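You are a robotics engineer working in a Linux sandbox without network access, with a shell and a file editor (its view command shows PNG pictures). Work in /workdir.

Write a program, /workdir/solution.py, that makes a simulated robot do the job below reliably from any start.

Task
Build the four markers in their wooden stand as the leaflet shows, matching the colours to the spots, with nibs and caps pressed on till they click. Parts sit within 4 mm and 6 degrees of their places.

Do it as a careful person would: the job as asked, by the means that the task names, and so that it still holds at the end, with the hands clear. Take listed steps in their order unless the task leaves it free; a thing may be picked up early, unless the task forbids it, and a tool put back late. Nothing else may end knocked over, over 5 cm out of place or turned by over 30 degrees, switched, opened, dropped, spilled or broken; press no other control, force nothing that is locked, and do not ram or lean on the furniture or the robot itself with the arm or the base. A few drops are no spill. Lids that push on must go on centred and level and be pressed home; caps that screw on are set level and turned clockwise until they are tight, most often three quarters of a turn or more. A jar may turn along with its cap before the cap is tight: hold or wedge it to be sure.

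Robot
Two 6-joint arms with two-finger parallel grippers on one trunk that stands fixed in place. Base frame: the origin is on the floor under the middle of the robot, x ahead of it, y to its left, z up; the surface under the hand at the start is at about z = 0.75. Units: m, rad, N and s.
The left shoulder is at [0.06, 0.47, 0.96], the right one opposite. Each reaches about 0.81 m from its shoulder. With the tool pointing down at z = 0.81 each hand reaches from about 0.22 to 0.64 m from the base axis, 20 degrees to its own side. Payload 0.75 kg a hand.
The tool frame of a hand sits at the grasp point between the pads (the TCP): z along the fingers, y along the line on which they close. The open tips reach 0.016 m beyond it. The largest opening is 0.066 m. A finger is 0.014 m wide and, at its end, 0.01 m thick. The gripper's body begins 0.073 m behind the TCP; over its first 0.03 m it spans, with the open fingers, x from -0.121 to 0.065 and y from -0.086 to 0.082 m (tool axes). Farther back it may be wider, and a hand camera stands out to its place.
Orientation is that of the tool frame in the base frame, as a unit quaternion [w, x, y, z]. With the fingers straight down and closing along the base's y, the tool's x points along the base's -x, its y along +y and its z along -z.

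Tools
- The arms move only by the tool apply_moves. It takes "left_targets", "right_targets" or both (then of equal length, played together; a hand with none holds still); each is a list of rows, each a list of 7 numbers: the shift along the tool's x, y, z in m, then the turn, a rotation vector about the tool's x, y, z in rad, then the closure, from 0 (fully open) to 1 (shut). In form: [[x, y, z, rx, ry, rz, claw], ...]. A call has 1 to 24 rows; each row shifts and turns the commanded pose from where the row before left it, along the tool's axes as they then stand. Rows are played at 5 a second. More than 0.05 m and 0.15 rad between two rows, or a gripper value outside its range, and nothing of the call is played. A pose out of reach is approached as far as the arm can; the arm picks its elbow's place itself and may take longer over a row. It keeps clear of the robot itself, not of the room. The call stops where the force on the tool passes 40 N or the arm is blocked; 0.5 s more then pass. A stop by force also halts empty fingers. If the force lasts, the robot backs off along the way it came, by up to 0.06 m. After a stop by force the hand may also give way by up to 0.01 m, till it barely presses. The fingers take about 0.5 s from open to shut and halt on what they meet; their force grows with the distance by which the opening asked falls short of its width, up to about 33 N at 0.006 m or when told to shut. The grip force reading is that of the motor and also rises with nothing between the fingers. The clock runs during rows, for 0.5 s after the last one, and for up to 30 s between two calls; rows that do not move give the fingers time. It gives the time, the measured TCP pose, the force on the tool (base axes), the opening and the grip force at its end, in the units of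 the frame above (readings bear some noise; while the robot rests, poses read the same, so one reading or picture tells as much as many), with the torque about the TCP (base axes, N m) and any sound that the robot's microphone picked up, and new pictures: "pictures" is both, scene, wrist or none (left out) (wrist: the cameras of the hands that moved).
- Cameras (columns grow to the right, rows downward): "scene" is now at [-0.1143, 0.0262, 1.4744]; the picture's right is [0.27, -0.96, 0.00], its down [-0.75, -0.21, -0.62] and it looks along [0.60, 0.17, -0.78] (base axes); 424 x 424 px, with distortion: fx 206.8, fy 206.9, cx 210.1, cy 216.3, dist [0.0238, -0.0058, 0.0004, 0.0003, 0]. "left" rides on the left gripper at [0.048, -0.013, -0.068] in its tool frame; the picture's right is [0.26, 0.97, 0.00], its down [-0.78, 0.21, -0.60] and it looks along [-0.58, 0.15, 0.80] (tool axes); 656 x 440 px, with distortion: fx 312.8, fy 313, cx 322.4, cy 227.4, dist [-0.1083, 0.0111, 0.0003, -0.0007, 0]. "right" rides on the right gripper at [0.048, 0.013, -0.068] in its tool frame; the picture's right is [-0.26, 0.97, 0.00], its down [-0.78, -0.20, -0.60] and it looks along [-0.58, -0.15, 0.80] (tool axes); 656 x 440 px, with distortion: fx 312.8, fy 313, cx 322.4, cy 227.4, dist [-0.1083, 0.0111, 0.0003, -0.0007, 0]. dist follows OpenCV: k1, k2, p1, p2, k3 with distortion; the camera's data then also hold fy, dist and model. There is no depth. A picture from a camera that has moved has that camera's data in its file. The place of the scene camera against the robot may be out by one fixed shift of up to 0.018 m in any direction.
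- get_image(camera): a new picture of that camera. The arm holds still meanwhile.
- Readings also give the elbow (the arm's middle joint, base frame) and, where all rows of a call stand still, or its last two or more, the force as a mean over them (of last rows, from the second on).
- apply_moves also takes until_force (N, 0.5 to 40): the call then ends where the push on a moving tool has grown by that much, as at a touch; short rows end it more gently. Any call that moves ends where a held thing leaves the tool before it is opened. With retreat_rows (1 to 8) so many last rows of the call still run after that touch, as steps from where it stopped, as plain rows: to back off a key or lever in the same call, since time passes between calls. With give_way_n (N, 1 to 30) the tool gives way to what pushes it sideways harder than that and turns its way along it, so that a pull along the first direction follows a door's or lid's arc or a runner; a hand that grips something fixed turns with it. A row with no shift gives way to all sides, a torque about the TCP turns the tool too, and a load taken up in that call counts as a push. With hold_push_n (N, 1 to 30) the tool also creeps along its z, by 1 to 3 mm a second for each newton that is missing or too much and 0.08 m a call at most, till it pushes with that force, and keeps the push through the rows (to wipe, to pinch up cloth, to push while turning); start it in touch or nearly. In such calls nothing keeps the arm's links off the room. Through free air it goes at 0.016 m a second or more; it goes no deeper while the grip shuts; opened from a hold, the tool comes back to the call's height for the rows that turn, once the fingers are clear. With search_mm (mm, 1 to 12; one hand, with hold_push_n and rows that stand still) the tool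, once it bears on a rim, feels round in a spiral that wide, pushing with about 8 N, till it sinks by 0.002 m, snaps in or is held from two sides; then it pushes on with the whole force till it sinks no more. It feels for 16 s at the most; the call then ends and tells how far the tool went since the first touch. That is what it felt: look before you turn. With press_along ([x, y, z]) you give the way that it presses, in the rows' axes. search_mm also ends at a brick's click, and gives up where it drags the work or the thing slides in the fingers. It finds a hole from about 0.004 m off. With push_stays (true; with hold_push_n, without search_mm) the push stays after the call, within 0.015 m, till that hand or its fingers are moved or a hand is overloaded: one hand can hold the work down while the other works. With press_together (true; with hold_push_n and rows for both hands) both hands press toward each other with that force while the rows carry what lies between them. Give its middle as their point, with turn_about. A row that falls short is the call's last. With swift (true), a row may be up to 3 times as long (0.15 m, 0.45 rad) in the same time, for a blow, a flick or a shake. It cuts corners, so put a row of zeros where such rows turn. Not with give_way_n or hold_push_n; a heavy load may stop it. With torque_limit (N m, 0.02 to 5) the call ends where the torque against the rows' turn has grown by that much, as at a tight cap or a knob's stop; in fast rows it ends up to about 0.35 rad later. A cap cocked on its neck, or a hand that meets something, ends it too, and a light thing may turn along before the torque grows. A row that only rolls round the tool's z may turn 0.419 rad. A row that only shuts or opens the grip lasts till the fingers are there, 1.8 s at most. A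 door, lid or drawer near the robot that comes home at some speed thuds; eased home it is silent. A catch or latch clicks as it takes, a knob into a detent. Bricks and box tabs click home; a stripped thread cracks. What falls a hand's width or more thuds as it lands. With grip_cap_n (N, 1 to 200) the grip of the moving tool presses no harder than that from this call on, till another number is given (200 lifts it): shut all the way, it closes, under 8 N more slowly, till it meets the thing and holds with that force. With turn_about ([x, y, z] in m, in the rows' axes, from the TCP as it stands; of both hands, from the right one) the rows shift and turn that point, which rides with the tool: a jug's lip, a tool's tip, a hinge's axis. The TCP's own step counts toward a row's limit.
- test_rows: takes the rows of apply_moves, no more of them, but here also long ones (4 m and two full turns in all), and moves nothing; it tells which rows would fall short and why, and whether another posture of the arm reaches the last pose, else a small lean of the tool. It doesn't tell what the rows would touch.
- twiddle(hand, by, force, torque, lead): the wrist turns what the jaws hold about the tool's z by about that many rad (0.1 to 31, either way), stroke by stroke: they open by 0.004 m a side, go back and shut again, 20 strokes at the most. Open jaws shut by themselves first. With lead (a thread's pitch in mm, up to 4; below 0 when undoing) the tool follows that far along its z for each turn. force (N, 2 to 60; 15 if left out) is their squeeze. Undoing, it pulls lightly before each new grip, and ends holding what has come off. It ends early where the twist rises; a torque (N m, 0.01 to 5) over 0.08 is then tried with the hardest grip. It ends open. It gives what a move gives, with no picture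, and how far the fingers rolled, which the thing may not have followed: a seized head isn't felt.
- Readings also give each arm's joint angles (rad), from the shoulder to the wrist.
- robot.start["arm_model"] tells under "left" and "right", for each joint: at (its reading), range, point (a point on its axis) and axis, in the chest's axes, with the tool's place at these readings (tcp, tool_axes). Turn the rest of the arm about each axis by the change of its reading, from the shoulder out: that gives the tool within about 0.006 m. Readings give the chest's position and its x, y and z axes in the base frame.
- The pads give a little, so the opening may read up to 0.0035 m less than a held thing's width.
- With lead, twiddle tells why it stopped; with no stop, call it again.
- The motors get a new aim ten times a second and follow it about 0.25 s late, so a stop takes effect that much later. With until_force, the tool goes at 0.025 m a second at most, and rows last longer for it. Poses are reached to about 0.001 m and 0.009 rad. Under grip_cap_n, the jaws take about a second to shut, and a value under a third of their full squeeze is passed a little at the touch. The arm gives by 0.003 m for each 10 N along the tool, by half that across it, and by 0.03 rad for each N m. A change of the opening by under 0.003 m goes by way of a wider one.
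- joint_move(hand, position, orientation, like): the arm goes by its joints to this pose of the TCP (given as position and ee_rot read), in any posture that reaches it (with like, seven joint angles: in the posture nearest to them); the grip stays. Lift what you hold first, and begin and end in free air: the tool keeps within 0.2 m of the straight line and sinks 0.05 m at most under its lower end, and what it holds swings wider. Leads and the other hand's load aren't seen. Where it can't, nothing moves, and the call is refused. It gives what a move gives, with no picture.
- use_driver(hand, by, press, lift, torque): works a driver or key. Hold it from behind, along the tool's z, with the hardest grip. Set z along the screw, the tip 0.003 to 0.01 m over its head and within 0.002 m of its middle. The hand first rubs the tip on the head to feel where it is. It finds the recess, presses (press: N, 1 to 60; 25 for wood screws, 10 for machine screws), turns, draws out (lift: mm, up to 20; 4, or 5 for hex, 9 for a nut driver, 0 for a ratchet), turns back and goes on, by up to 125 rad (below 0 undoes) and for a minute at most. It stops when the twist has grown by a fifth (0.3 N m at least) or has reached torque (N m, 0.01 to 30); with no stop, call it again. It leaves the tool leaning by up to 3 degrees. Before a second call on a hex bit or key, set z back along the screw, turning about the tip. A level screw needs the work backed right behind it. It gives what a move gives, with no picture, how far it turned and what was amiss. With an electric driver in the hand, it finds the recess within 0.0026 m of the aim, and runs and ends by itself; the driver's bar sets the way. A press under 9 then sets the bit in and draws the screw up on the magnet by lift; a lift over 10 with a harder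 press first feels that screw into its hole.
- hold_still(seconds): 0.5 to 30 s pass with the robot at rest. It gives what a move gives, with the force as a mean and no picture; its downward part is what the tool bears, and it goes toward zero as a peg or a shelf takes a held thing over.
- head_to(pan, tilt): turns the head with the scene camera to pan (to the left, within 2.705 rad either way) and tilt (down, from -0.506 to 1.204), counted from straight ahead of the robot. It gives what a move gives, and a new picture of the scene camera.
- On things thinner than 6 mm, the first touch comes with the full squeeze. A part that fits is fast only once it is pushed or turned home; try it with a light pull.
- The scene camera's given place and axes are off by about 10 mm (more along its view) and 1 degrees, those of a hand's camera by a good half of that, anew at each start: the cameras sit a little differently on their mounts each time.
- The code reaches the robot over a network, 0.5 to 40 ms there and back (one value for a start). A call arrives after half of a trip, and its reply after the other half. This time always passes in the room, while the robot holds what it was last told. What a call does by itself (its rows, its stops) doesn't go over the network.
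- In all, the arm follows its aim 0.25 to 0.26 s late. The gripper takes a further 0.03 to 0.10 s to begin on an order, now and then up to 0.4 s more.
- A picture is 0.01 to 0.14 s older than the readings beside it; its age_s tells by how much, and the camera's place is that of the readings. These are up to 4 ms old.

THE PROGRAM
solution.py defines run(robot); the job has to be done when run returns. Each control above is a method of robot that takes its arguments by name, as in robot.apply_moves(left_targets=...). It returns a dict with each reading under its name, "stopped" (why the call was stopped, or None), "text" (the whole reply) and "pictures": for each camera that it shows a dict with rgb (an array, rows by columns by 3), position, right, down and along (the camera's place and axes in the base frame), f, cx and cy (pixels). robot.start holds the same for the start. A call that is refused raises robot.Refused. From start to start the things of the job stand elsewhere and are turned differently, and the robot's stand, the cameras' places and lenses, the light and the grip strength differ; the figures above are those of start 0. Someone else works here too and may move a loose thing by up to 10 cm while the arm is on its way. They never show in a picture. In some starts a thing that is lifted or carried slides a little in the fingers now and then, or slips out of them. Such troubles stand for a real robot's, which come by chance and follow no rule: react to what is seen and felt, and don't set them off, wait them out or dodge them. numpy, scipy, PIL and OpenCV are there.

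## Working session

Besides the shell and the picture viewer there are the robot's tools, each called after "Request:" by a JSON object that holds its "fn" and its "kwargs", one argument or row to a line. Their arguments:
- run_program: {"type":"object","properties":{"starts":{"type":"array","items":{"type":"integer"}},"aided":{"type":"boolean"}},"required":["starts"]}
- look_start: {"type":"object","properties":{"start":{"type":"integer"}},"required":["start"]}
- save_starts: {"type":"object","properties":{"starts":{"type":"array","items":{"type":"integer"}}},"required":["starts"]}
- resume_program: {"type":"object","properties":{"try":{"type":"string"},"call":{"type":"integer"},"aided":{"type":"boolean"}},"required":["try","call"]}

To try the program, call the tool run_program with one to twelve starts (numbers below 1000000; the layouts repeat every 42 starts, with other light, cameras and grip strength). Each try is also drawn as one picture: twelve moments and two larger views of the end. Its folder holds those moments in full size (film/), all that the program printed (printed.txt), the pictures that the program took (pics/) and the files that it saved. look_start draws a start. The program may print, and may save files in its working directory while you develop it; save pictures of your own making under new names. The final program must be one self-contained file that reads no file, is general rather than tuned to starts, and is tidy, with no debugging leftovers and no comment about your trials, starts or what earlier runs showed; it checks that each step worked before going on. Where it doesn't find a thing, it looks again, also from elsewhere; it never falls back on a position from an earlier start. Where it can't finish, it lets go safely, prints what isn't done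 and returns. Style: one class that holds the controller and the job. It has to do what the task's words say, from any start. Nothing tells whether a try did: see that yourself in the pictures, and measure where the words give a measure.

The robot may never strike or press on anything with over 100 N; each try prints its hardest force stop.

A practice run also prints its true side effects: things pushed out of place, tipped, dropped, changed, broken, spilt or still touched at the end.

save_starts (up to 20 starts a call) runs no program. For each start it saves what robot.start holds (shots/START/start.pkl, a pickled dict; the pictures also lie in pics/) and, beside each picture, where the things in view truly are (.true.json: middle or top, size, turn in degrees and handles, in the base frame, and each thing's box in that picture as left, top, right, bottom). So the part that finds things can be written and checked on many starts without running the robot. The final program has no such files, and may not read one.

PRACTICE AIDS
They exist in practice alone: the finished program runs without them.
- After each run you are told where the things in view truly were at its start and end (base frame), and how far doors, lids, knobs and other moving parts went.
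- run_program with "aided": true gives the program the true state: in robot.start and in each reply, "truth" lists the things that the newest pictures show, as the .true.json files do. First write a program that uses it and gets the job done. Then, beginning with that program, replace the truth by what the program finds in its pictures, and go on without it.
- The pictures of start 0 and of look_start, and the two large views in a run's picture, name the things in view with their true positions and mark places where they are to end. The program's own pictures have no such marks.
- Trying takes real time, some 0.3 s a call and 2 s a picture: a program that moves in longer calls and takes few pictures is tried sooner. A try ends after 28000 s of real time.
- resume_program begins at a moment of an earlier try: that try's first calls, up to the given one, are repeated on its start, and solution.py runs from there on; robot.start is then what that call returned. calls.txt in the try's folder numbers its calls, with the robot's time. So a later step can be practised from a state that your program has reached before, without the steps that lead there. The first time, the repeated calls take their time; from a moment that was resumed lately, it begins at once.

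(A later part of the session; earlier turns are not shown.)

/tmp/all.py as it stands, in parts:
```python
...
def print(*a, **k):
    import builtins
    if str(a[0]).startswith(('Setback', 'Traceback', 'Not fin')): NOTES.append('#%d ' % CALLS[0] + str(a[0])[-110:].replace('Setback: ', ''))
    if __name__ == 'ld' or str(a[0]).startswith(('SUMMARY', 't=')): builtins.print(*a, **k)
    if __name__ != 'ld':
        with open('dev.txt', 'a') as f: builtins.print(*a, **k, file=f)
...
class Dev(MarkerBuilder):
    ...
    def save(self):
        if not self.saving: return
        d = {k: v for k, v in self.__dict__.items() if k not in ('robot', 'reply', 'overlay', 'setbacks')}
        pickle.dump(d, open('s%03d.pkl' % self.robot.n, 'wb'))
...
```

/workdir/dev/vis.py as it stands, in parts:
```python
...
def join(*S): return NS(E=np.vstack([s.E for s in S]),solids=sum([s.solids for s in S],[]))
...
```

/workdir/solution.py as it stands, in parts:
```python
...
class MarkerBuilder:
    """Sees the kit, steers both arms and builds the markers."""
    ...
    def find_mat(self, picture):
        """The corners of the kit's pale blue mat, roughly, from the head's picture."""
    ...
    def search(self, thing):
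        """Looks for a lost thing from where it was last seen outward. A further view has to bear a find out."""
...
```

View /tmp/m.jpg

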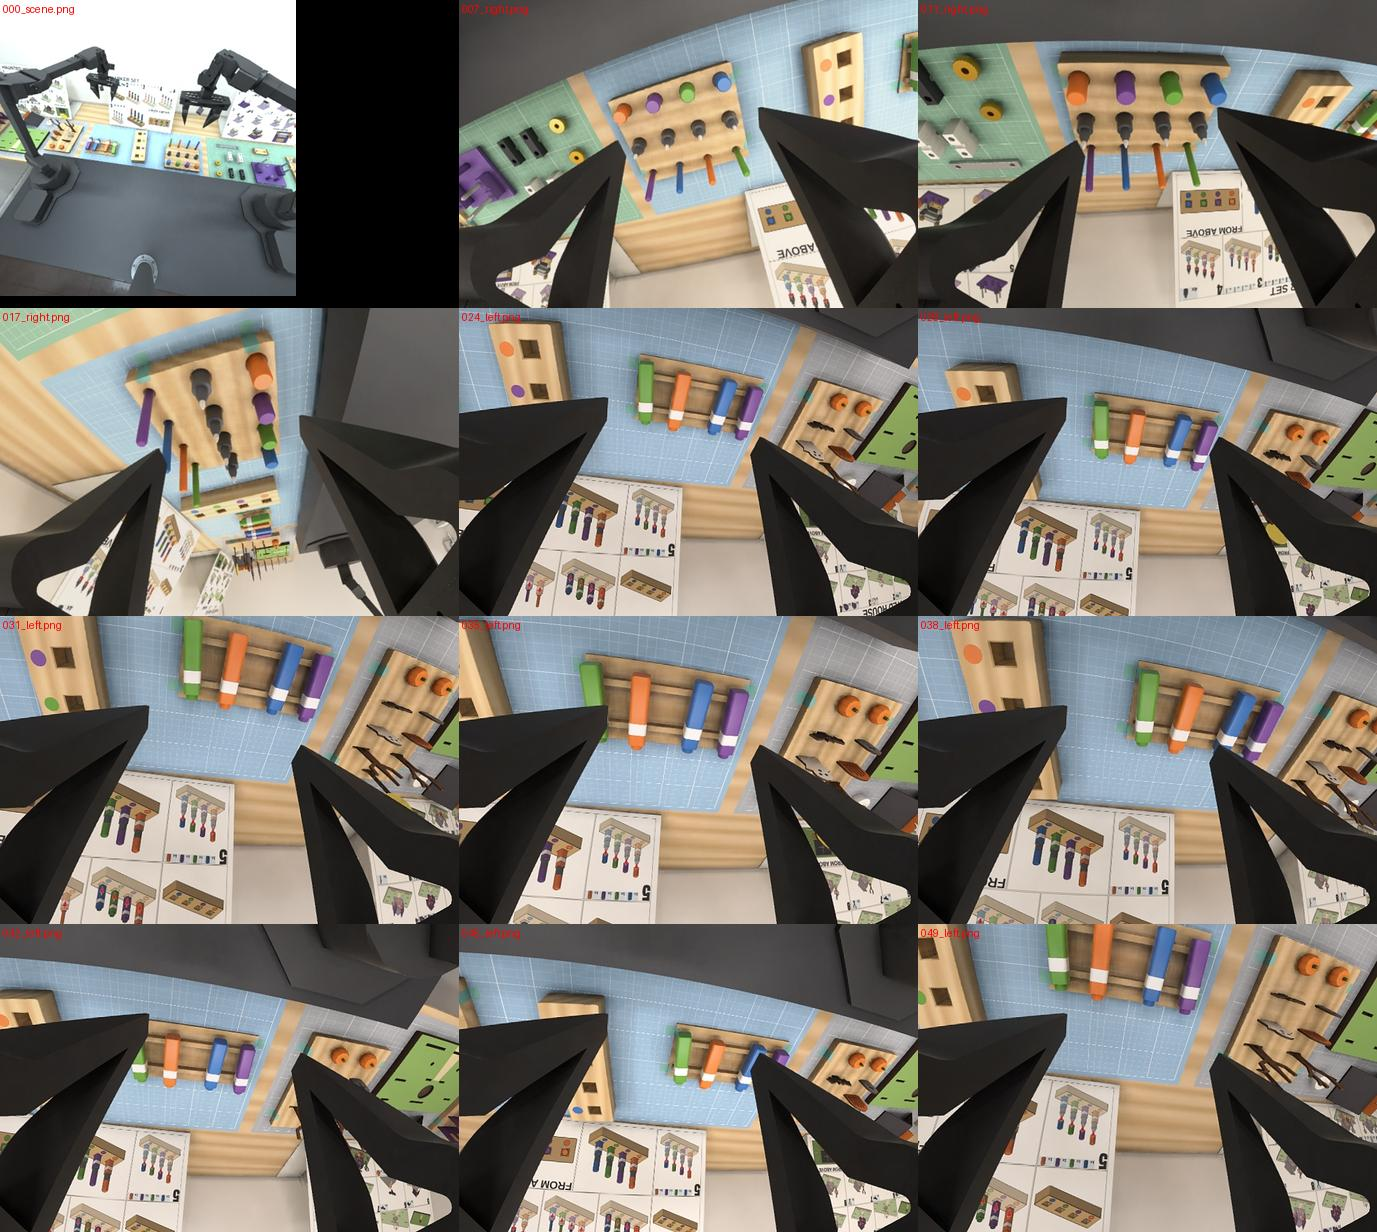

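```bash
cd /workdir; sed -n 1330,1700p solution.py
```

```text
        """Sets up the things of the kit: the parts in the rack ride on it, all else is still to be found."""
        self.stand, self.rack = (self.add_frame(kind, None, pose(), np.zeros(6), SHAPES[kind])
                                 for kind in ("stand", "rack"))
        self.parts = [self.add_frame("barrel", None, pose(), np.zeros(6), SHAPES["barrel"], colour)
                      for colour in range(4)]
        self.parts += [self.add_frame(kind, self.rack, pose([x, y, z]), IN_RACK, SHAPES[kind],
                                      DARK if kind == "nib" else VIVID)
                       for kind, (x, z) in RACK_ROWS.items() for y in RACK_COLUMNS]
        for thing in (self.stand, self.rack, *self.parts):
            thing.lost, thing.failures, thing.strayed = thing.parent is None, 0, False
            thing.hole = thing.clicked_at = None
        self.refresh()

    def discover(self, view):
        """Searches a picture for whatever of the kit is unknown."""
        for finger in view.camera.parent.fingers:
            finger.seen = finger.seen or (self.match(view, finger) or 0) >= GOOD_FIT
        # Marks repeat along a block, so it counts as found only where all four colours show on it.
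        if self.stand.seen and self.hole_colours is None:
            self.hole_colours = self.read_colours(view, apply(self.stand.T, SPOTS + MM * UP))
            self.stand.lost = self.hole_colours is None
        for kind, needed in (("cap", 4), ("cartridge", 3)):
            row = [part for part in self.parts if part.kind == kind and part.colour == VIVID]
            if row and self.rack.seen and not self.rack.lost:
                tops = np.array([apply(part.T, 0.8 * LENGTH[kind] * UP) for part in row])
                colours = self.read_colours(view, tops, needed)
                self.rack.lost = kind == "cap" and colours is None
                for part, colour in zip(row, colours or ()):
                    part.colour = colour
        for part in self.parts:
            if part.lost and self.leaflet:
                self.find(view, part)

    def scan(self, arm, y, found):
        """Looks at the mat around one side coordinate until found() holds. Returns the last view."""
        for shift, distance in (((-2, 0), 36), ((-8, 0), 33), ((4, 0), 33), ((-2, 5), 29), ((-2, -5), 29),
                                ((-10, 6), 33), ((-10, -6), 33), ((6, 6), 33), ((6, -6), 33)):
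            place = np.array([self.mat[:, 0].mean(), y]) + np.array(shift) / 100
            view = self.look_down(arm, place, distance=distance / 100)
            self.discover(view)
            if found():
                return view
        raise Setback("a part of the kit was not found")

    def survey(self):
        """Finds the kit, and learns the errors of both arms from several views of it."""
        left, right = self.arms
        for arm in self.arms:
            self.swing(arm, joints_for(arm.side, self.above(arm, arm.T, 1.05)))
        self.mat = self.find_mat(self.robot.start["pictures"]["scene"])
        for pan, tilt in ((0.15, 0.9), (0.5, 0.8), (-0.2, 1.0)):
            if self.mat is None:
                self.park(left)
                self.mat = self.find_mat(self.robot.head_to(pan=pan, tilt=tilt)["pictures"]["scene"])
        if self.mat is None:
            raise Setback("the kit's mat was not found")
        self.add_kit()
        views = [self.scan(right, self.mat[0, 1] + 0.11, lambda: all(part.colour != VIVID for part in self.parts))]
        for swerve, tilt in ((-35, 20), (35, 20)):
            self.look_at(right, self.rack.T[:3, 3], swerve, tilt)
        views.append(self.scan(left, self.mat[:, 1].mean(), lambda: self.hole_colours))
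        self.find_leaflet(views)
        for swerve, tilt in ((-35, 20), (35, 20)):
            self.look_at(left, self.stand.T[:3, 3], swerve, tilt)
        self.scan(left, self.mat[1, 1] - 0.12, lambda: not any(part.lost for part in self.parts))
        barrels = np.array([apply(part.T, part.shape.middle) for part in self.parts[:4]])
        self.tray = self.add_frame("tray", None, pose([*barrels[:, :2].mean(0), TABLE]), np.zeros(6),
                                   wooden_block(55, np.ptp(barrels[:, 1]) / 2 / MM + 35, TRAY_FLOOR / MM))
        self.refresh()
        for arm, block in ((left, self.rack), (right, self.stand)):
            for swerve in (0, 25, -25):
                self.look_at(arm, block.T[:3, 3], swerve, 0, 0.33)
                if block.seen:
                    break
            else:
                raise Setback(f"the two cameras do not agree on the {block.kind}")
        self.calibrated, self.stand.confirmed = True, self.stand.T

    def find_in_seats(self, view, part):
        """Tries whether a part has dropped into a free seat. Nibs and caps then sit on it loosely."""
        if part is self.stand:
            return False
        kept = part.parent, part.base, part.lost, self.covariance.copy()
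        seats = [self.seat_of(part.kind, hole) for hole in self.open_holes(part.kind)] + self.rack_seats(part)
        pressed = part.kind in PRESSED
        for seat, height in product(seats, (0, 8 * MM) if pressed else [0]):
            deviations = spread(1.5, 4, 3, 0) if pressed and seat.hole is not None else spread(0.5, 0.6, 0.5, 1)
            self.put(part, seat.parent, raised(seat.base, height), deviations)
            marks = probes(part.kind)
            marks = apply(part.T, marks[(marks[:, 3] == OWN) & (marks[:, 4] > 0), :3][-1])
            shows = self.colour_at(view, marks[None], part.colour)[0] > 0.5
            least = GOOD_FIT if seat.hole is None else SURE_FIT
            if shows and (self.match(view, part, least) or 0) >= least:
                home = part.clicked_at if pressed else self.hole_colours.index(part.colour)
                part.hole = home if seat.hole == home else None
                return True
        part.parent, part.base, part.lost, self.covariance = kept
        self.refresh()
        return False

    def search(self, thing):
        """Looks for a lost thing from where it was last seen outward. A further view has to bear a find out."""
        last = thing.T[:3, 3].copy()
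        places = sorted(product(self.rack.T[0, 3] + np.array([-0.07, 0.09]), np.arange(-0.3, 0.6, 0.17)),
                        key=lambda place: norm(place - last[:2]))
        for count, place in enumerate([last, last, *places, *places[:5]]):
            arm = min(self.arms, key=lambda arm: abs(SHOULDER[arm.side][1] - place[1]) + 0.5 * bool(arm.held))
            swerve, tilt = ((-30, -10), (30, 12))[count % 2]
            try:
                view = self.look_at(arm, np.array(place), swerve, tilt, 0.32)
                if not thing.lost or self.find_in_seats(view, thing) or self.find(view, thing):
                    for swerve, tilt in ((-swerve, 15), (0, 0), (swerve, 25)):
                        found = thing.T
                        self.look_at(arm, found[:3, 3], swerve, tilt, 0.28)
                        if thing.seen and not shifted(found, thing.T):
                            thing.confirmed = thing.T
                            return
            except self.setbacks:
                self.regroup()
            thing.lost, thing.hole = True, None
        raise Setback(f"the {name_of(thing)} was not found")

    # ------------------------------------------------------------------------------------- the job

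    def pick(self, plan):
        """Comes down on a part in two stages, each with a look at it, then grips and lifts it."""
        arm, part = plan.arm, plan.part
        planned = part.T

        def goal(height):
            return self.above(arm, raised(part.T @ plan.grip, height), 0, LEAST_BEND)

        def come_down(height, pace):
            self.drive(arm, goal(height), pace)
            if height < over and arm.T[2, 3] > goal(height)[2, 3] + 7 * MM:
                raise Setback(f"the hand met something on its way to the {name_of(part)}")

        self.park(self.other(arm))
        over = top_of(part) + 28 * MM - goal(0)[2, 3]
        self.travel(arm, goal(over + 10 * MM))
        arm.opening = plan.opening
        for height in (over, 12 * MM):
            come_down(height, 15 * MM)
            self.look(arm)
            if part.seen is False:
                part.lost = True
                raise Setback(f"the {name_of(part)} is not where it was")
            gap = self.clearance(self.hand_balls(arm), goal(0), self.touchable(part, plan.opening))
            if shifted(planned, part.T) or gap < -2 * MM:
                raise Setback(f"things have shifted around the {name_of(part)}")
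        come_down(0, 6 * MM)
        self.set_opening(arm, min(plan.opening, 2 * RADIUS[part.kind] + 6 * MM))
        self.set_opening(arm, 0)
        if not -4 * MM < arm.width - 2 * RADIUS[part.kind] < 2 * MM:
            part.lost = part.parent is None or part.failures > 0
            raise Setback(f"the fingers did not close on the {name_of(part)}")
        self.take_hold(arm, part)
        self.rise(arm, arm.T[2, 3] + LIFT[part.kind], 6 * MM)
        self.look(arm)

    def take_hold(self, arm, part):
        """The pads centre the part between them and turn it flat against themselves."""
        T = inv(arm.T) @ part.T
        axis = T[:3, 2] * [1, 0, 1] / norm(T[:3, 2] * [1, 0, 1])
        across = np.array([0.0, 1.0, 0.0])
        held = pose(T[:3, 3] * [1, 0, 1], np.c_[np.cross(across, axis), across, axis])
        arm.held = part
        part.strayed |= part.parent is None
        self.put(part, arm, held, np.zeros(6))
        pinch = part.T @ pose(-(axis @ held[:3, 3]) * UP)
        self.loosen(part, np.array([0.7 * MM, 0.3 * MM, 0.7 * MM, 0.7 * DEG, 1.2 * DEG, 0.5 * DEG]), pinch)

    def tool_over(self, plan, height):
        """The tool's pose that holds the part at a height over its seat."""
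        T = seat_pose(plan.seat)
        spin = yaw_of(inv(T) @ plan.end @ plan.part.base)
        if plan.part.kind == "barrel":
            spin = np.round(spin / (90 * DEG)) * 90 * DEG
        return raised(T @ upright(yaw=spin), height) @ inv(plan.part.base)

    def miss(self, plan):
        """From the seat to the lower end of the part."""
        return plan.part.T[:3, 3] - seat_pose(plan.seat)[:3, 3]

    def line_up(self, plan):
        """Brings the part to just above its seat, with the other hand looking on from the side."""
        arm, part, seat = plan.arm, plan.part, plan.seat
        place, grip = seat_pose(seat), part.base
        self.park(self.other(arm))
        tallest = max([top_of(other) for other in self.parts if other.hole is not None] + [place[2, 3] + seat.entry])
        self.travel(arm, self.above(arm, self.tool_over(plan, tallest + 22 * MM - place[2, 3]), 0))
        side = self.side_view(arm, place[:3, 3] + (seat.entry + 10 * MM) * UP, self.tool_over(plan, plan.drop))
        watchers = [arm]
        if side is not None:
            self.travel(self.other(arm), side)
            self.play(self.other(arm), [self.other(arm).command] * 2)
            watchers.append(self.other(arm))
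        heights = [None, seat.entry + 12 * MM] + 3 * [seat.gate + 4 * MM]
        stand_seen = seat.hole is None
        for count, height in enumerate(heights):
            if count > 2:
                self.drive(arm, self.tool_over(plan, height + 5 * MM), 5 * MM)
            if count:
                self.drive(arm, self.tool_over(plan, height), (15 if count == 1 else 5) * MM)
            self.unsettle(part, 0.3, 0.4)
            for watcher in watchers[-1 if count > 1 else 0:]:
                if watcher is not arm:
                    self.loosen(part, spread(0, 0, lift=4))
                self.look(watcher)
                stand_seen = stand_seen or self.stand.seen
            if part.seen is False and seat.parent:
                raise Setback(f"the {name_of(part)} cannot be made out in the hand")
            if self.stand.seen is False or not stand_seen or shifted(self.stand.confirmed, self.stand.T):
                self.stand.lost = True
                raise Setback("the stand is not where it was")
            if shifted(place, seat_pose(seat)) or shifted(grip, part.base):
                raise Setback(f"the {name_of(part)} or its seat has shifted")
            if count > 1 and norm(self.miss(plan)[:2]) < 1.5 * MM:
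                break
        return watchers[-1]

    def clicked_home(self, plan):
        return self.clicked and self.miss(plan)[2] < 12 * MM

    def feed(self, plan, heights):
        """Lowers the part through the heights, and wiggles it wherever it does not follow."""
        arm, part, seat = plan.arm, plan.part, plan.seat
        aim, goals = arm.q, [self.tool_over(plan, seat.gate + 2 * MM)]

        def stuck():
            return not self.clicked_home(plan) and self.miss(plan)[2] > max(height, 0) + 3.5 * MM

        for height in heights:
            goal = self.tool_over(plan, height)
            aim, goals = self.steer(arm, aim, goals + [goal], 4 * MM), []
            if stuck() and self.miss(plan)[2] < max(seat.drops) + MM:
                return
            back = np.arctan2(*-self.miss(plan)[1::-1])
            for swerve in (0, 120, 240, 60, 300, 180) if seat.gate else ():
                if stuck():
                    aside = pose(turn(UP * (back + swerve * DEG)) @ [2.5 * MM, 0, 0])
                    aim = self.steer(arm, aim, [aside @ goal], 2 * MM)
            if stuck():
                # Both ends of a cap look alike, so one that was picked up loose may be upside down.
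                if part.strayed and part.kind == "cap" and self.miss(plan)[2] > seat.gate - 4 * MM:
                    part.base = part.base @ motion([0, 0, LENGTH[part.kind], 0, np.pi, 0])
                raise Setback(f"the {name_of(part)} did not go in")
            if self.clicked_home(plan):
                return
            self.clicked = False

    def lower(self, plan):
        """Lowers the part into its seat. Nibs and caps are pressed ever harder till they click."""
        pressed = plan.seat.hole is not None and plan.part.kind in PRESSED
        end = -MM if pressed else plan.drop
        heights = [*np.arange(plan.seat.gate - 8 * MM, end + 4 * MM, -12 * MM), end]
        self.clicked = False
        try:
            self.feed(plan, heights + pressed * [*np.arange(-4, -26, -3) * MM])
        except Setback:
            if not (plan.arm.held and self.clicked_home(plan)):
                raise
        self.play(plan.arm, [self.command_for(plan.arm, plan.arm.q)])
        if pressed and not self.clicked:
            raise Setback(f"the {name_of(plan.part)} did not click")

    def let_go(self, plan):
        """Opens the fingers and lifts them clear of the part, which now rides on its seat."""
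        arm, part, seat = plan.arm, plan.part, plan.seat
        spin = np.round(yaw_of(inv(seat_pose(seat)) @ part.T) / (90 * DEG)) * 90 * DEG
        if seat.hole is None:
            deviations = IN_RACK if seat.parent else spread(2, 0.1, 0.2, 3)
        else:
            deviations = IN_STAND if part.kind == "barrel" else ON_BARREL
        arm.held, part.hole, part.clicked_at = None, seat.hole, seat.hole
        self.put(part, seat.parent, seat.base @ upright(yaw=spin), deviations)
        self.unsettle(self.stand, 1, 0.5)
        self.set_opening(arm, 2 * RADIUS[part.kind] + 10 * MM)
        self.rise(arm, top_of(part) + 32 * MM)
        self.set_opening(arm, FULL_OPENING)

    def move(self, plan):
        """Takes a part to its seat and makes sure that it is there."""
        part = plan.part
        if part.parent is not plan.arm:
            self.pick(plan)
        watcher = self.line_up(plan)
        self.stand.confirmed = self.stand.T
        self.lower(plan)
        self.let_go(plan)
        self.look(watcher)
        if part.seen is False:
            part.lost, part.hole = True, None
            raise Setback(f"the {name_of(part)} did not stay in its place")

    def regroup(self):
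        """After a setback: frees the hands and lifts them clear."""
        for arm in self.arms:
            with suppress(*self.setbacks):
                if not arm.held and arm.opening == 0:
                    self.set_opening(arm, arm.width + 14 * MM)
                self.rise(arm, min(arm.T[2, 3] + 60 * MM, 0.95), 6 * MM)
                if not arm.held:
                    self.set_opening(arm, FULL_OPENING)

    def build(self):
        """Fills the stand, one kind of part after the other."""
        patience, troubled = 25, False
        for kind in SEATS:
            while self.open_holes(kind):
                plan = None
                try:
                    if troubled:
                        self.regroup()
                    for thing in (self.stand, *self.parts):
                        if thing.lost:
                            self.search(thing)
                    if self.open_holes(kind):
                        plan = self.next_move(kind)
                        self.move(plan)
                    troubled = False
                except self.setbacks as setback:
                    print(f"Setback: {setback}")
                    patience, troubled = patience - (1 if plan else 7), True
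                    if plan:
                        plan.part.failures += 1
                    if patience < 0:
                        raise Setback("there were too many setbacks") from None

    def withdraw(self):
        """Sets down what is still held, and takes both hands away."""
        for arm in self.arms:
            with suppress(*self.setbacks):
                if arm.held:
                    self.regroup()
                    plan = best_of(plan for places in filter(None, self.resting_places(arm.held))
                                   for plan in self.plan_moves(arm.held, places))
                    if plan is not NO_PLAN:
                        self.move(plan)
        for arm in self.arms:
            with suppress(*self.setbacks):
                self.park(arm)

    def take_stock(self):
        """Surveys the kit, from the beginning again if the pictures do not add up."""
        for _ in range(3):
            try:
                return self.survey()
            except self.setbacks as setback:
                print(f"Setback: {setback}")
                self.forget()
        raise Setback("the kit could not be made out")

    def work(self):
        """Does the job, or tells what is left undone, and takes the hands away."""
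        try:
            self.take_stock()
            self.build()
        except Setback as setback:
            missing = [name_of(part) for part in self.parts if part.hole is None] or ["all"]
            print(f"Not finished, as {setback}. Not in place: {', '.join(missing)}.")
        self.withdraw()


def run(robot):
    MarkerBuilder(robot).work()
```

```bash
cd /workdir; cat > /tmp/fm.py <<'E'
import sys,json,glob,re,numpy as np,cv2
sys.path.insert(0,'/workdir')
import solution as S
from PIL import Image
def load(p):
    d=json.load(open(p[:-4]+'.json')); d['rgb']=np.array(Image.open(p).convert('RGB')); return d
fs=sorted(glob.glob('/workdir/runs/*/pics/000_scene.png')+glob.glob('/workdir/shots/*/pics/000_scene.png'))
seen={}
for f in fs:
    m=re.search(r'(?:start|shots/)(\d+)/pics',f); seen.setdefault(int(m.group(1)),f)
print(len(seen))
by={}
for s,f in sorted(seen.items()):
    m=S.MarkerBuilder.find_mat(None,load(f))
    by.setdefault(s%42,[]).append((s,m))
for l in sorted(by):
    print(l,' | '.join('%d: '%s+('None' if m is None else 'x %.2f %.2f y %.2f %.2f'%(m[0,0],m[1,0],m[0,1],m[1,1])) for s,m in by[l]))
E
python /tmp/fm.py; python - <<'E'
from PIL import Image
im=Image.open('/workdir/runs/042_start1201/pics/000_scene.png').crop((0,120,424,300)); im.resize((1272,540),Image.LANCZOS).save('/tmp/s.jpg')
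E
```

```text
98Traceback (most recent call last):
  File "/tmp/fm.py", line 14, in <module>
    m=S.MarkerBuilder.find_mat(None,load(f))
                                    ~~~~^^^
  File "/tmp/fm.py", line 6, in load
    d=json.load(open(p[:-4]+'.json')); d['rgb']=np.array(Image.open(p).convert('RGB')); return d
                ~~~~^^^^^^^^^^^^^^^^
FileNotFoundError: [Errno 2] No such file or directory: '/workdir/runs/002_start1/pics/000_scene.json'
```

View /tmp/s.jpg

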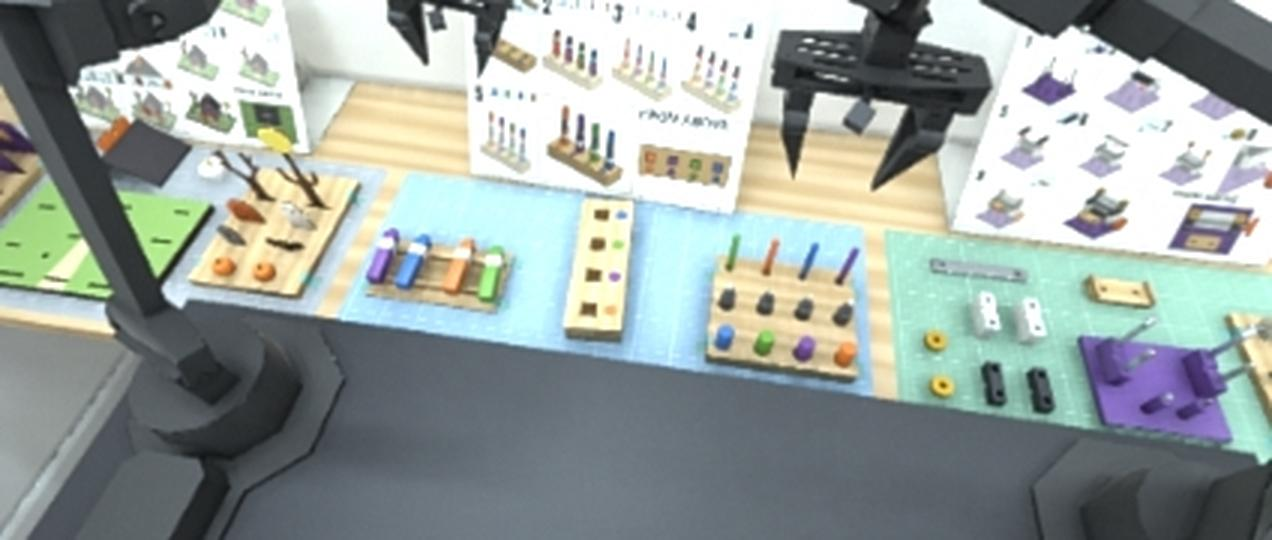

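Request:
{"fn": "save_starts", "kwargs": {
  "starts": [1201,5000,5001,5002,5003,5004,5005,5006,5007,5008,5009,5010,5011,5012,5013,5014,5015,5016,5017,5018]
}}

```text
shots/1201: start.pkl, pics/000_scene.true.json, pics/000_right.true.json, pics/000_left.true.json
shots/5000: start.pkl, pics/000_scene.true.json, pics/000_right.true.json, pics/000_left.true.json
shots/5001: start.pkl, pics/000_scene.true.json, pics/000_right.true.json, pics/000_left.true.json
shots/5002: start.pkl, pics/000_scene.true.json, pics/000_right.true.json, pics/000_left.true.json
shots/5003: start.pkl, pics/000_scene.true.json, pics/000_right.true.json, pics/000_left.true.json
shots/5004: start.pkl, pics/000_scene.true.json, pics/000_right.true.json, pics/000_left.true.json
shots/5005: start.pkl, pics/000_scene.true.json, pics/000_right.true.json, pics/000_left.true.json
shots/5006: start.pkl, pics/000_scene.true.json, pics/000_right.true.json, pics/000_left.true.json
shots/5007: start.pkl, pics/000_scene.true.json, pics/000_right.true.json, pics/000_left.true.json
shots/5008: start.pkl, pics/000_scene.true.json, pics/000_right.true.json, pics/000_left.true.json
shots/5009: start.pkl, pics/000_scene.true.json, pics/000_right.true.json, pics/000_left.true.json
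shots/5010: start.pkl, pics/000_scene.true.json, pics/000_right.true.json, pics/000_left.true.json
shots/5011: start.pkl, pics/000_scene.true.json, pics/000_right.true.json, pics/000_left.true.json
shots/5012: start.pkl, pics/000_scene.true.json, pics/000_right.true.json, pics/000_left.true.json
shots/5013: start.pkl, pics/000_scene.true.json, pics/000_right.true.json, pics/000_left.true.json
shots/5014: start.pkl, pics/000_scene.true.json, pics/000_right.true.json, pics/000_left.true.json
shots/5015: start.pkl, pics/000_scene.true.json, pics/000_right.true.json, pics/000_left.true.json
shots/5016: start.pkl, pics/000_scene.true.json, pics/000_right.true.json, pics/000_left.true.json
shots/5017: start.pkl, pics/000_scene.true.json, pics/000_right.true.json, pics/000_left.true.json
shots/5018: start.pkl, pics/000_scene.true.json, pics/000_right.true.json, pics/000_left.true.json
```

```bash
cd /workdir; ls shots | tr '\n' ' '; ls shots/1201 shots/1201/pics; ls runs/042_start1201/pics | head; ls runs/042_start1201; df -h /workdir | tail -1
```

```text
0 1 10 11 12 1201 13 14 15 16 17 18 19 2 20 21 22 23 24 25 26 27 28 29 3 30 31 32 33 34 35 36 37 38 39 4 40 41 42 43 44 45 46 47 48 49 5 50 5000 5001 5002 5003 5004 5005 5006 5007 5008 5009 5010 5011 5012 5013 5014 5015 5016 5017 5018 51 52 53 54 55 56 57 58 59 6 60 61 7 8 9 shots/1201:
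pics
start.pkl

shots/1201/pics:
000_left.json
000_left.png
000_left.true.json
000_right.json
000_right.png
000_right.true.json
000_scene.json
000_scene.png
000_scene.true.json
000_left.json
000_left.png
000_right.json
000_right.png
000_scene.json
000_scene.png
007_right.json
007_right.png
011_right.json
011_right.png
calls.txt
film
film.png
pics
printed.txt
solution.py
/dev/vda        252G  6.8G   75G   9% /
```

```bash
cd /workdir; cat > dev/fm.py <<'E'
import sys,json,glob,re,os,pickle,numpy as np,cv2
sys.path.insert(0,'/workdir')
import solution as S
from PIL import Image
def load(p):
    d=json.load(open(p[:-4]+'.json')); d['rgb']=np.array(Image.open(p).convert('RGB')); return d
def starts():
    out={}
    for f in glob.glob('/workdir/shots/*/start.pkl'):
        s=int(f.split('/')[-2]); out[s]=pickle.load(open(f,'rb'))['pictures']['scene']
    return out
def truth(l):
    t=json.load(open('/workdir/shots/%d/pics/000_scene.true.json'%l)); return t
if __name__=='__main__':
    print(json.dumps(truth(0))[:600]); print(json.load(open('/workdir/runs/042_start1201/pics/000_scene.json')))
    by={}
    for s,p in sorted(starts().items()):
        m=S.MarkerBuilder.find_mat(None,p)
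        by.setdefault(s%42,[]).append((s,m))
    for l in sorted(by):
        print(l,' | '.join('%d: '%s+('None' if m is None else 'x %.2f %.2f y %.2f %.2f'%(m[0,0],m[1,0],m[0,1],m[1,1])) for s,m in by[l]))
E
python dev/fm.py
```

```text
{"time_s": 0.0, "things": [{"name": "marker stand", "centre": [0.46, 0.142, 0.768], "size": [0.22, 0.075, 0.036], "yaw": 144.0, "tilt": 0, "foot_top_z": [0.75, 0.786], "box": [196, 187, 246, 227]}, {"name": "orange marker barrel", "centre": [0.462, 0.368, 0.775], "size": [0.02, 0.02, 0.088], "yaw": -89.0, "tilt": 90, "foot_top_z": [0.765, 0.785], "box": [167, 187, 178, 203]}, {"name": "orange ink cartridge", "centre": [0.52, -0.055, 0.802], "size": [0.01, 0.01, 0.094], "yaw": -90.0, "tilt": 0, "foot_top_z": [0.755, 0.849], "box": [269, 191, 275, 205]}, {"name": "purple marker barrel", "centre"
{'position': [-0.1212, 0.0143, 1.4644], 'right': [0.1634, -0.9866, 0.0], 'down': [-0.8336, -0.1381, -0.5349], 'along': [0.5277, 0.0874, -0.8449], 'f': 199.3, 'cx': 210.1, 'cy': 216.3, 'fy': 199.4, 'dist': [0.0238, -0.0058, 0.0004, 0.0003, 0], 'model': 'radial', 'age_s': 0.04}
0 0: x 0.35 0.69 y -0.21 0.52 | 42: x 0.34 0.66 y -0.19 0.52
1 1: x 0.19 0.44 y -0.13 0.54 | 43: x 0.24 0.52 y -0.16 0.55
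2 2: x 0.32 0.64 y -0.20 0.50 | 44: x 0.31 0.63 y -0.20 0.50 | 5000: x 0.35 0.67 y -0.20 0.50
3 3: x 0.22 0.54 y -0.30 0.40 | 45: x 0.23 0.55 y -0.28 0.44 | 5001: x 0.23 0.54 y -0.30 0.38
4 4: x 0.21 0.54 y -0.23 0.48 | 46: x 0.21 0.53 y -0.23 0.48 | 5002: x 0.24 0.56 y -0.25 0.48
5 5: x 0.21 0.53 y -0.23 0.47 | 47: x 0.22 0.53 y -0.25 0.45 | 5003: x 0.24 0.55 y -0.25 0.46
6 6: x 0.37 0.68 y -0.25 0.43 | 48: x 0.41 0.74 y -0.23 0.47 | 5004: x 0.39 0.72 y -0.23 0.48
7 7: x 0.22 0.50 y -0.30 0.41 | 49: x 0.23 0.49 y -0.30 0.38 | 5005: x 0.22 0.50 y -0.29 0.42
8 8: x 0.24 0.56 y -0.20 0.52 | 50: x 0.23 0.55 y -0.19 0.53 | 5006: x 0.24 0.56 y -0.18 0.53
9 9: x 0.24 0.57 y -0.19 0.53 | 51: x 0.21 0.54 y -0.19 0.53 | 5007: x 0.22 0.54 y -0.20 0.50
10 10: x 0.21 0.47 y -0.27 0.40 | 52: x 0.23 0.49 y -0.27 0.41 | 5008: x 0.22 0.49 y -0.29 0.41
11 11: x 0.23 0.55 y -0.24 0.46 | 53: x 0.23 0.56 y -0.23 0.48 | 5009: x 0.22 0.54 y -0.25 0.44
12 12: x 0.24 0.56 y -0.26 0.44 | 54: x 0.21 0.52 y -0.27 0.40 | 5010: x 0.23 0.54 y -0.26 0.43
13 13: x 0.27 0.59 y -0.26 0.44 | 55: x 0.28 0.60 y -0.22 0.49 | 5011: x 0.25 0.56 y -0.23 0.48
14 14: x 0.32 0.64 y -0.18 0.52 | 56: x 0.33 0.65 y -0.17 0.53 | 5012: x 0.34 0.66 y -0.22 0.48
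15 15: x 0.25 0.57 y -0.16 0.56 | 57: x 0.23 0.54 y -0.14 0.57 | 5013: x 0.23 0.54 y -0.15 0.55
16 16: x 0.22 0.55 y -0.26 0.46 | 58: x 0.25 0.58 y -0.24 0.46 | 5014: x 0.24 0.57 y -0.25 0.45
17 17: x 0.26 0.57 y -0.30 0.39 | 59: x 0.29 0.61 y -0.30 0.42 | 5015: x 0.27 0.58 y -0.27 0.41
18 18: x 0.22 0.54 y -0.19 0.53 | 60: x 0.21 0.51 y -0.17 0.53 | 5016: x 0.21 0.51 y -0.18 0.51
19 19: x 0.21 0.53 y -0.24 0.47 | 61: x 0.23 0.54 y -0.24 0.46 | 5017: x 0.23 0.56 y -0.24 0.48
20 20: x 0.26 0.58 y -0.33 0.37 | 5018: x 0.26 0.57 y -0.32 0.37
21 21: x 0.22 0.54 y -0.22 0.49
22 22: x 0.34 0.66 y -0.18 0.53
23 23: x 0.26 0.59 y -0.31 0.39
24 24: x 0.32 0.64 y -0.31 0.38
25 25: x 0.23 0.50 y -0.24 0.46 | 1201: x 0.17 0.48 y -0.23 0.83
26 26: x 0.37 0.67 y -0.26 0.44
27 27: x 0.32 0.64 y -0.23 0.46
28 28: x 0.26 0.58 y -0.29 0.42
29 29: x 0.22 0.54 y -0.33 0.36
30 30: x 0.24 0.56 y -0.29 0.42
31 31: x 0.22 0.56 y -0.24 0.49
32 32: x 0.32 0.64 y -0.19 0.52
33 33: x 0.22 0.53 y -0.24 0.48
34 34: x 0.24 0.55 y -0.29 0.40
35 35: x 0.24 0.56 y -0.13 0.57
36 36: x 0.24 0.57 y -0.20 0.51
37 37: x 0.31 0.62 y -0.26 0.42
38 38: x 0.38 0.69 y -0.31 0.37
39 39: x 0.37 0.68 y -0.24 0.46
40 40: x 0.24 0.56 y -0.28 0.40
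41 41: x 0.21 0.51 y -0.14 0.55
```

Request:
{"fn": "save_starts", "kwargs": {
  "starts": [5019,5020,5021,5022,5023,5024,5025,5026,5027,5028,5029,5030,5031,5032,5033,5034,5035,5036,5037,5038]
}}

```text
shots/5019: start.pkl, pics/000_scene.true.json, pics/000_right.true.json, pics/000_left.true.json
shots/5020: start.pkl, pics/000_scene.true.json, pics/000_right.true.json, pics/000_left.true.json
shots/5021: start.pkl, pics/000_scene.true.json, pics/000_right.true.json, pics/000_left.true.json
shots/5022: start.pkl, pics/000_scene.true.json, pics/000_right.true.json, pics/000_left.true.json
shots/5023: start.pkl, pics/000_scene.true.json, pics/000_right.true.json, pics/000_left.true.json
shots/5024: start.pkl, pics/000_scene.true.json, pics/000_right.true.json, pics/000_left.true.json
shots/5025: start.pkl, pics/000_scene.true.json, pics/000_right.true.json, pics/000_left.true.json
shots/5026: start.pkl, pics/000_scene.true.json, pics/000_right.true.json, pics/000_left.true.json
shots/5027: start.pkl, pics/000_scene.true.json, pics/000_right.true.json, pics/000_left.true.json
shots/5028: start.pkl, pics/000_scene.true.json, pics/000_right.true.json, pics/000_left.true.json
shots/5029: start.pkl, pics/000_scene.true.json, pics/000_right.true.json, pics/000_left.true.json
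shots/5030: start.pkl, pics/000_scene.true.json, pics/000_right.true.json, pics/000_left.true.json
shots/5031: start.pkl, pics/000_scene.true.json, pics/000_right.true.json, pics/000_left.true.json
shots/5032: start.pkl, pics/000_scene.true.json, pics/000_right.true.json, pics/000_left.true.json
shots/5033: start.pkl, pics/000_scene.true.json, pics/000_right.true.json, pics/000_left.true.json
shots/5034: start.pkl, pics/000_scene.true.json, pics/000_right.true.json, pics/000_left.true.json
shots/5035: start.pkl, pics/000_scene.true.json, pics/000_right.true.json, pics/000_left.true.json
shots/5036: start.pkl, pics/000_scene.true.json, pics/000_right.true.json, pics/000_left.true.json
shots/5037: start.pkl, pics/000_scene.true.json, pics/000_right.true.json, pics/000_left.true.json
shots/5038: start.pkl, pics/000_scene.true.json, pics/000_right.true.json, pics/000_left.true.json
```

Request:
{"fn": "save_starts", "kwargs": {
  "starts": [5039,5040,5041,5042,5043,5044,5045,5046,5047,5048,5049,5050,5051,5052,5053,5054,5055,5056,5057,5058]
}}

```text
shots/5039: start.pkl, pics/000_scene.true.json, pics/000_right.true.json, pics/000_left.true.json
shots/5040: start.pkl, pics/000_scene.true.json, pics/000_right.true.json, pics/000_left.true.json
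shots/5041: start.pkl, pics/000_scene.true.json, pics/000_right.true.json, pics/000_left.true.json
shots/5042: start.pkl, pics/000_scene.true.json, pics/000_right.true.json, pics/000_left.true.json
shots/5043: start.pkl, pics/000_scene.true.json, pics/000_right.true.json, pics/000_left.true.json
shots/5044: start.pkl, pics/000_scene.true.json, pics/000_right.true.json, pics/000_left.true.json
shots/5045: start.pkl, pics/000_scene.true.json, pics/000_right.true.json, pics/000_left.true.json
shots/5046: start.pkl, pics/000_scene.true.json, pics/000_right.true.json, pics/000_left.true.json
shots/5047: start.pkl, pics/000_scene.true.json, pics/000_right.true.json, pics/000_left.true.json
shots/5048: start.pkl, pics/000_scene.true.json, pics/000_right.true.json, pics/000_left.true.json
shots/5049: start.pkl, pics/000_scene.true.json, pics/000_right.true.json, pics/000_left.true.json
shots/5050: start.pkl, pics/000_scene.true.json, pics/000_right.true.json, pics/000_left.true.json
shots/5051: start.pkl, pics/000_scene.true.json, pics/000_right.true.json, pics/000_left.true.json
shots/5052: start.pkl, pics/000_scene.true.json, pics/000_right.true.json, pics/000_left.true.json
shots/5053: start.pkl, pics/000_scene.true.json, pics/000_right.true.json, pics/000_left.true.json
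shots/5054: start.pkl, pics/000_scene.true.json, pics/000_right.true.json, pics/000_left.true.json
shots/5055: start.pkl, pics/000_scene.true.json, pics/000_right.true.json, pics/000_left.true.json
shots/5056: start.pkl, pics/000_scene.true.json, pics/000_right.true.json, pics/000_left.true.json
shots/5057: start.pkl, pics/000_scene.true.json, pics/000_right.true.json, pics/000_left.true.json
shots/5058: start.pkl, pics/000_scene.true.json, pics/000_right.true.json, pics/000_left.true.json
```

Request:
{"fn": "save_starts", "kwargs": {
  "starts": [5059,5060,5061,5062,5063,5064,5065,5066,5067,5068,5069,5070,5071,5072,5073,5074,5075,5076,5077,5078]
}}

```text
shots/5059: start.pkl, pics/000_scene.true.json, pics/000_right.true.json, pics/000_left.true.json
shots/5060: start.pkl, pics/000_scene.true.json, pics/000_right.true.json, pics/000_left.true.json
shots/5061: start.pkl, pics/000_scene.true.json, pics/000_right.true.json, pics/000_left.true.json
shots/5062: start.pkl, pics/000_scene.true.json, pics/000_right.true.json, pics/000_left.true.json
shots/5063: start.pkl, pics/000_scene.true.json, pics/000_right.true.json, pics/000_left.true.json
shots/5064: start.pkl, pics/000_scene.true.json, pics/000_right.true.json, pics/000_left.true.json
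shots/5065: start.pkl, pics/000_scene.true.json, pics/000_right.true.json, pics/000_left.true.json
shots/5066: start.pkl, pics/000_scene.true.json, pics/000_right.true.json, pics/000_left.true.json
shots/5067: start.pkl, pics/000_scene.true.json, pics/000_right.true.json, pics/000_left.true.json
shots/5068: start.pkl, pics/000_scene.true.json, pics/000_right.true.json, pics/000_left.true.json
shots/5069: start.pkl, pics/000_scene.true.json, pics/000_right.true.json, pics/000_left.true.json
shots/5070: start.pkl, pics/000_scene.true.json, pics/000_right.true.json, pics/000_left.true.json
shots/5071: start.pkl, pics/000_scene.true.json, pics/000_right.true.json, pics/000_left.true.json
shots/5072: start.pkl, pics/000_scene.true.json, pics/000_right.true.json, pics/000_left.true.json
shots/5073: start.pkl, pics/000_scene.true.json, pics/000_right.true.json, pics/000_left.true.json
shots/5074: start.pkl, pics/000_scene.true.json, pics/000_right.true.json, pics/000_left.true.json
shots/5075: start.pkl, pics/000_scene.true.json, pics/000_right.true.json, pics/000_left.true.json
shots/5076: start.pkl, pics/000_scene.true.json, pics/000_right.true.json, pics/000_left.true.json
shots/5077: start.pkl, pics/000_scene.true.json, pics/000_right.true.json, pics/000_left.true.json
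shots/5078: start.pkl, pics/000_scene.true.json, pics/000_right.true.json, pics/000_left.true.json
```

Request:
{"fn": "save_starts", "kwargs": {
  "starts": [5079,5080,5081,5082,5083,5084,5085,5086,5087,5088,5089,5090,5091,5092,5093,5094,5095,5096,5097,5098]
}}

```text
shots/5079: start.pkl, pics/000_scene.true.json, pics/000_right.true.json, pics/000_left.true.json
shots/5080: start.pkl, pics/000_scene.true.json, pics/000_right.true.json, pics/000_left.true.json
shots/5081: start.pkl, pics/000_scene.true.json, pics/000_right.true.json, pics/000_left.true.json
shots/5082: start.pkl, pics/000_scene.true.json, pics/000_right.true.json, pics/000_left.true.json
shots/5083: start.pkl, pics/000_scene.true.json, pics/000_right.true.json, pics/000_left.true.json
shots/5084: start.pkl, pics/000_scene.true.json, pics/000_right.true.json, pics/000_left.true.json
shots/5085: start.pkl, pics/000_scene.true.json, pics/000_right.true.json, pics/000_left.true.json
shots/5086: start.pkl, pics/000_scene.true.json, pics/000_right.true.json, pics/000_left.true.json
shots/5087: start.pkl, pics/000_scene.true.json, pics/000_right.true.json, pics/000_left.true.json
shots/5088: start.pkl, pics/000_scene.true.json, pics/000_right.true.json, pics/000_left.true.json
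shots/5089: start.pkl, pics/000_scene.true.json, pics/000_right.true.json, pics/000_left.true.json
shots/5090: start.pkl, pics/000_scene.true.json, pics/000_right.true.json, pics/000_left.true.json
shots/5091: start.pkl, pics/000_scene.true.json, pics/000_right.true.json, pics/000_left.true.json
shots/5092: start.pkl, pics/000_scene.true.json, pics/000_right.true.json, pics/000_left.true.json
shots/5093: start.pkl, pics/000_scene.true.json, pics/000_right.true.json, pics/000_left.true.json
shots/5094: start.pkl, pics/000_scene.true.json, pics/000_right.true.json, pics/000_left.true.json
shots/5095: start.pkl, pics/000_scene.true.json, pics/000_right.true.json, pics/000_left.true.json
shots/5096: start.pkl, pics/000_scene.true.json, pics/000_right.true.json, pics/000_left.true.json
shots/5097: start.pkl, pics/000_scene.true.json, pics/000_right.true.json, pics/000_left.true.json
shots/5098: start.pkl, pics/000_scene.true.json, pics/000_right.true.json, pics/000_left.true.json
```

Request:
{"fn": "save_starts", "kwargs": {
  "starts": [5099,5100,5101,5102,5103,5104,5105,5106,5107,5108,5109,5110,5111,5112,5113,5114,5115,5116,5117,5118]
}}

```text
shots/5099: start.pkl, pics/000_scene.true.json, pics/000_right.true.json, pics/000_left.true.json
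shots/5100: start.pkl, pics/000_scene.true.json, pics/000_right.true.json, pics/000_left.true.json
shots/5101: start.pkl, pics/000_scene.true.json, pics/000_right.true.json, pics/000_left.true.json
shots/5102: start.pkl, pics/000_scene.true.json, pics/000_right.true.json, pics/000_left.true.json
shots/5103: start.pkl, pics/000_scene.true.json, pics/000_right.true.json, pics/000_left.true.json
shots/5104: start.pkl, pics/000_scene.true.json, pics/000_right.true.json, pics/000_left.true.json
shots/5105: start.pkl, pics/000_scene.true.json, pics/000_right.true.json, pics/000_left.true.json
shots/5106: start.pkl, pics/000_scene.true.json, pics/000_right.true.json, pics/000_left.true.json
shots/5107: start.pkl, pics/000_scene.true.json, pics/000_right.true.json, pics/000_left.true.json
shots/5108: start.pkl, pics/000_scene.true.json, pics/000_right.true.json, pics/000_left.true.json
shots/5109: start.pkl, pics/000_scene.true.json, pics/000_right.true.json, pics/000_left.true.json
shots/5110: start.pkl, pics/000_scene.true.json, pics/000_right.true.json, pics/000_left.true.json
shots/5111: start.pkl, pics/000_scene.true.json, pics/000_right.true.json, pics/000_left.true.json
shots/5112: start.pkl, pics/000_scene.true.json, pics/000_right.true.json, pics/000_left.true.json
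shots/5113: start.pkl, pics/000_scene.true.json, pics/000_right.true.json, pics/000_left.true.json
shots/5114: start.pkl, pics/000_scene.true.json, pics/000_right.true.json, pics/000_left.true.json
shots/5115: start.pkl, pics/000_scene.true.json, pics/000_right.true.json, pics/000_left.true.json
shots/5116: start.pkl, pics/000_scene.true.json, pics/000_right.true.json, pics/000_left.true.json
shots/5117: start.pkl, pics/000_scene.true.json, pics/000_right.true.json, pics/000_left.true.json
shots/5118: start.pkl, pics/000_scene.true.json, pics/000_right.true.json, pics/000_left.true.json
```

Request:
{"fn": "save_starts", "kwargs": {
  "starts": [5119,5120,5121,5122,5123,5124,5125,5126,5127,5128,5129,5130,5131,5132,5133,5134,5135,5136,5137,5138]
}}

```text
shots/5119: start.pkl, pics/000_scene.true.json, pics/000_right.true.json, pics/000_left.true.json
shots/5120: start.pkl, pics/000_scene.true.json, pics/000_right.true.json, pics/000_left.true.json
shots/5121: start.pkl, pics/000_scene.true.json, pics/000_right.true.json, pics/000_left.true.json
shots/5122: start.pkl, pics/000_scene.true.json, pics/000_right.true.json, pics/000_left.true.json
shots/5123: start.pkl, pics/000_scene.true.json, pics/000_right.true.json, pics/000_left.true.json
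shots/5124: start.pkl, pics/000_scene.true.json, pics/000_right.true.json, pics/000_left.true.json
shots/5125: start.pkl, pics/000_scene.true.json, pics/000_right.true.json, pics/000_left.true.json
shots/5126: start.pkl, pics/000_scene.true.json, pics/000_right.true.json, pics/000_left.true.json
shots/5127: start.pkl, pics/000_scene.true.json, pics/000_right.true.json, pics/000_left.true.json
shots/5128: start.pkl, pics/000_scene.true.json, pics/000_right.true.json, pics/000_left.true.json
shots/5129: start.pkl, pics/000_scene.true.json, pics/000_right.true.json, pics/000_left.true.json
shots/5130: start.pkl, pics/000_scene.true.json, pics/000_right.true.json, pics/000_left.true.json
shots/5131: start.pkl, pics/000_scene.true.json, pics/000_right.true.json, pics/000_left.true.json
shots/5132: start.pkl, pics/000_scene.true.json, pics/000_right.true.json, pics/000_left.true.json
shots/5133: start.pkl, pics/000_scene.true.json, pics/000_right.true.json, pics/000_left.true.json
shots/5134: start.pkl, pics/000_scene.true.json, pics/000_right.true.json, pics/000_left.true.json
shots/5135: start.pkl, pics/000_scene.true.json, pics/000_right.true.json, pics/000_left.true.json
shots/5136: start.pkl, pics/000_scene.true.json, pics/000_right.true.json, pics/000_left.true.json
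shots/5137: start.pkl, pics/000_scene.true.json, pics/000_right.true.json, pics/000_left.true.json
shots/5138: start.pkl, pics/000_scene.true.json, pics/000_right.true.json, pics/000_left.true.json
```

Request:
{"fn": "save_starts", "kwargs": {
  "starts": [5139,5140,5141,5142,5143,5144,5145,5146,5147,5148,5149,5150,5151,5152,5153,5154,5155,5156,5157,5158]
}}

```text
shots/5139: start.pkl, pics/000_scene.true.json, pics/000_right.true.json, pics/000_left.true.json
shots/5140: start.pkl, pics/000_scene.true.json, pics/000_right.true.json, pics/000_left.true.json
shots/5141: start.pkl, pics/000_scene.true.json, pics/000_right.true.json, pics/000_left.true.json
shots/5142: start.pkl, pics/000_scene.true.json, pics/000_right.true.json, pics/000_left.true.json
shots/5143: start.pkl, pics/000_scene.true.json, pics/000_right.true.json, pics/000_left.true.json
shots/5144: start.pkl, pics/000_scene.true.json, pics/000_right.true.json, pics/000_left.true.json
shots/5145: start.pkl, pics/000_scene.true.json, pics/000_right.true.json, pics/000_left.true.json
shots/5146: start.pkl, pics/000_scene.true.json, pics/000_right.true.json, pics/000_left.true.json
shots/5147: start.pkl, pics/000_scene.true.json, pics/000_right.true.json, pics/000_left.true.json
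shots/5148: start.pkl, pics/000_scene.true.json, pics/000_right.true.json, pics/000_left.true.json
shots/5149: start.pkl, pics/000_scene.true.json, pics/000_right.true.json, pics/000_left.true.json
shots/5150: start.pkl, pics/000_scene.true.json, pics/000_right.true.json, pics/000_left.true.json
shots/5151: start.pkl, pics/000_scene.true.json, pics/000_right.true.json, pics/000_left.true.json
shots/5152: start.pkl, pics/000_scene.true.json, pics/000_right.true.json, pics/000_left.true.json
shots/5153: start.pkl, pics/000_scene.true.json, pics/000_right.true.json, pics/000_left.true.json
shots/5154: start.pkl, pics/000_scene.true.json, pics/000_right.true.json, pics/000_left.true.json
shots/5155: start.pkl, pics/000_scene.true.json, pics/000_right.true.json, pics/000_left.true.json
shots/5156: start.pkl, pics/000_scene.true.json, pics/000_right.true.json, pics/000_left.true.json
shots/5157: start.pkl, pics/000_scene.true.json, pics/000_right.true.json, pics/000_left.true.json
shots/5158: start.pkl, pics/000_scene.true.json, pics/000_right.true.json, pics/000_left.true.json
```

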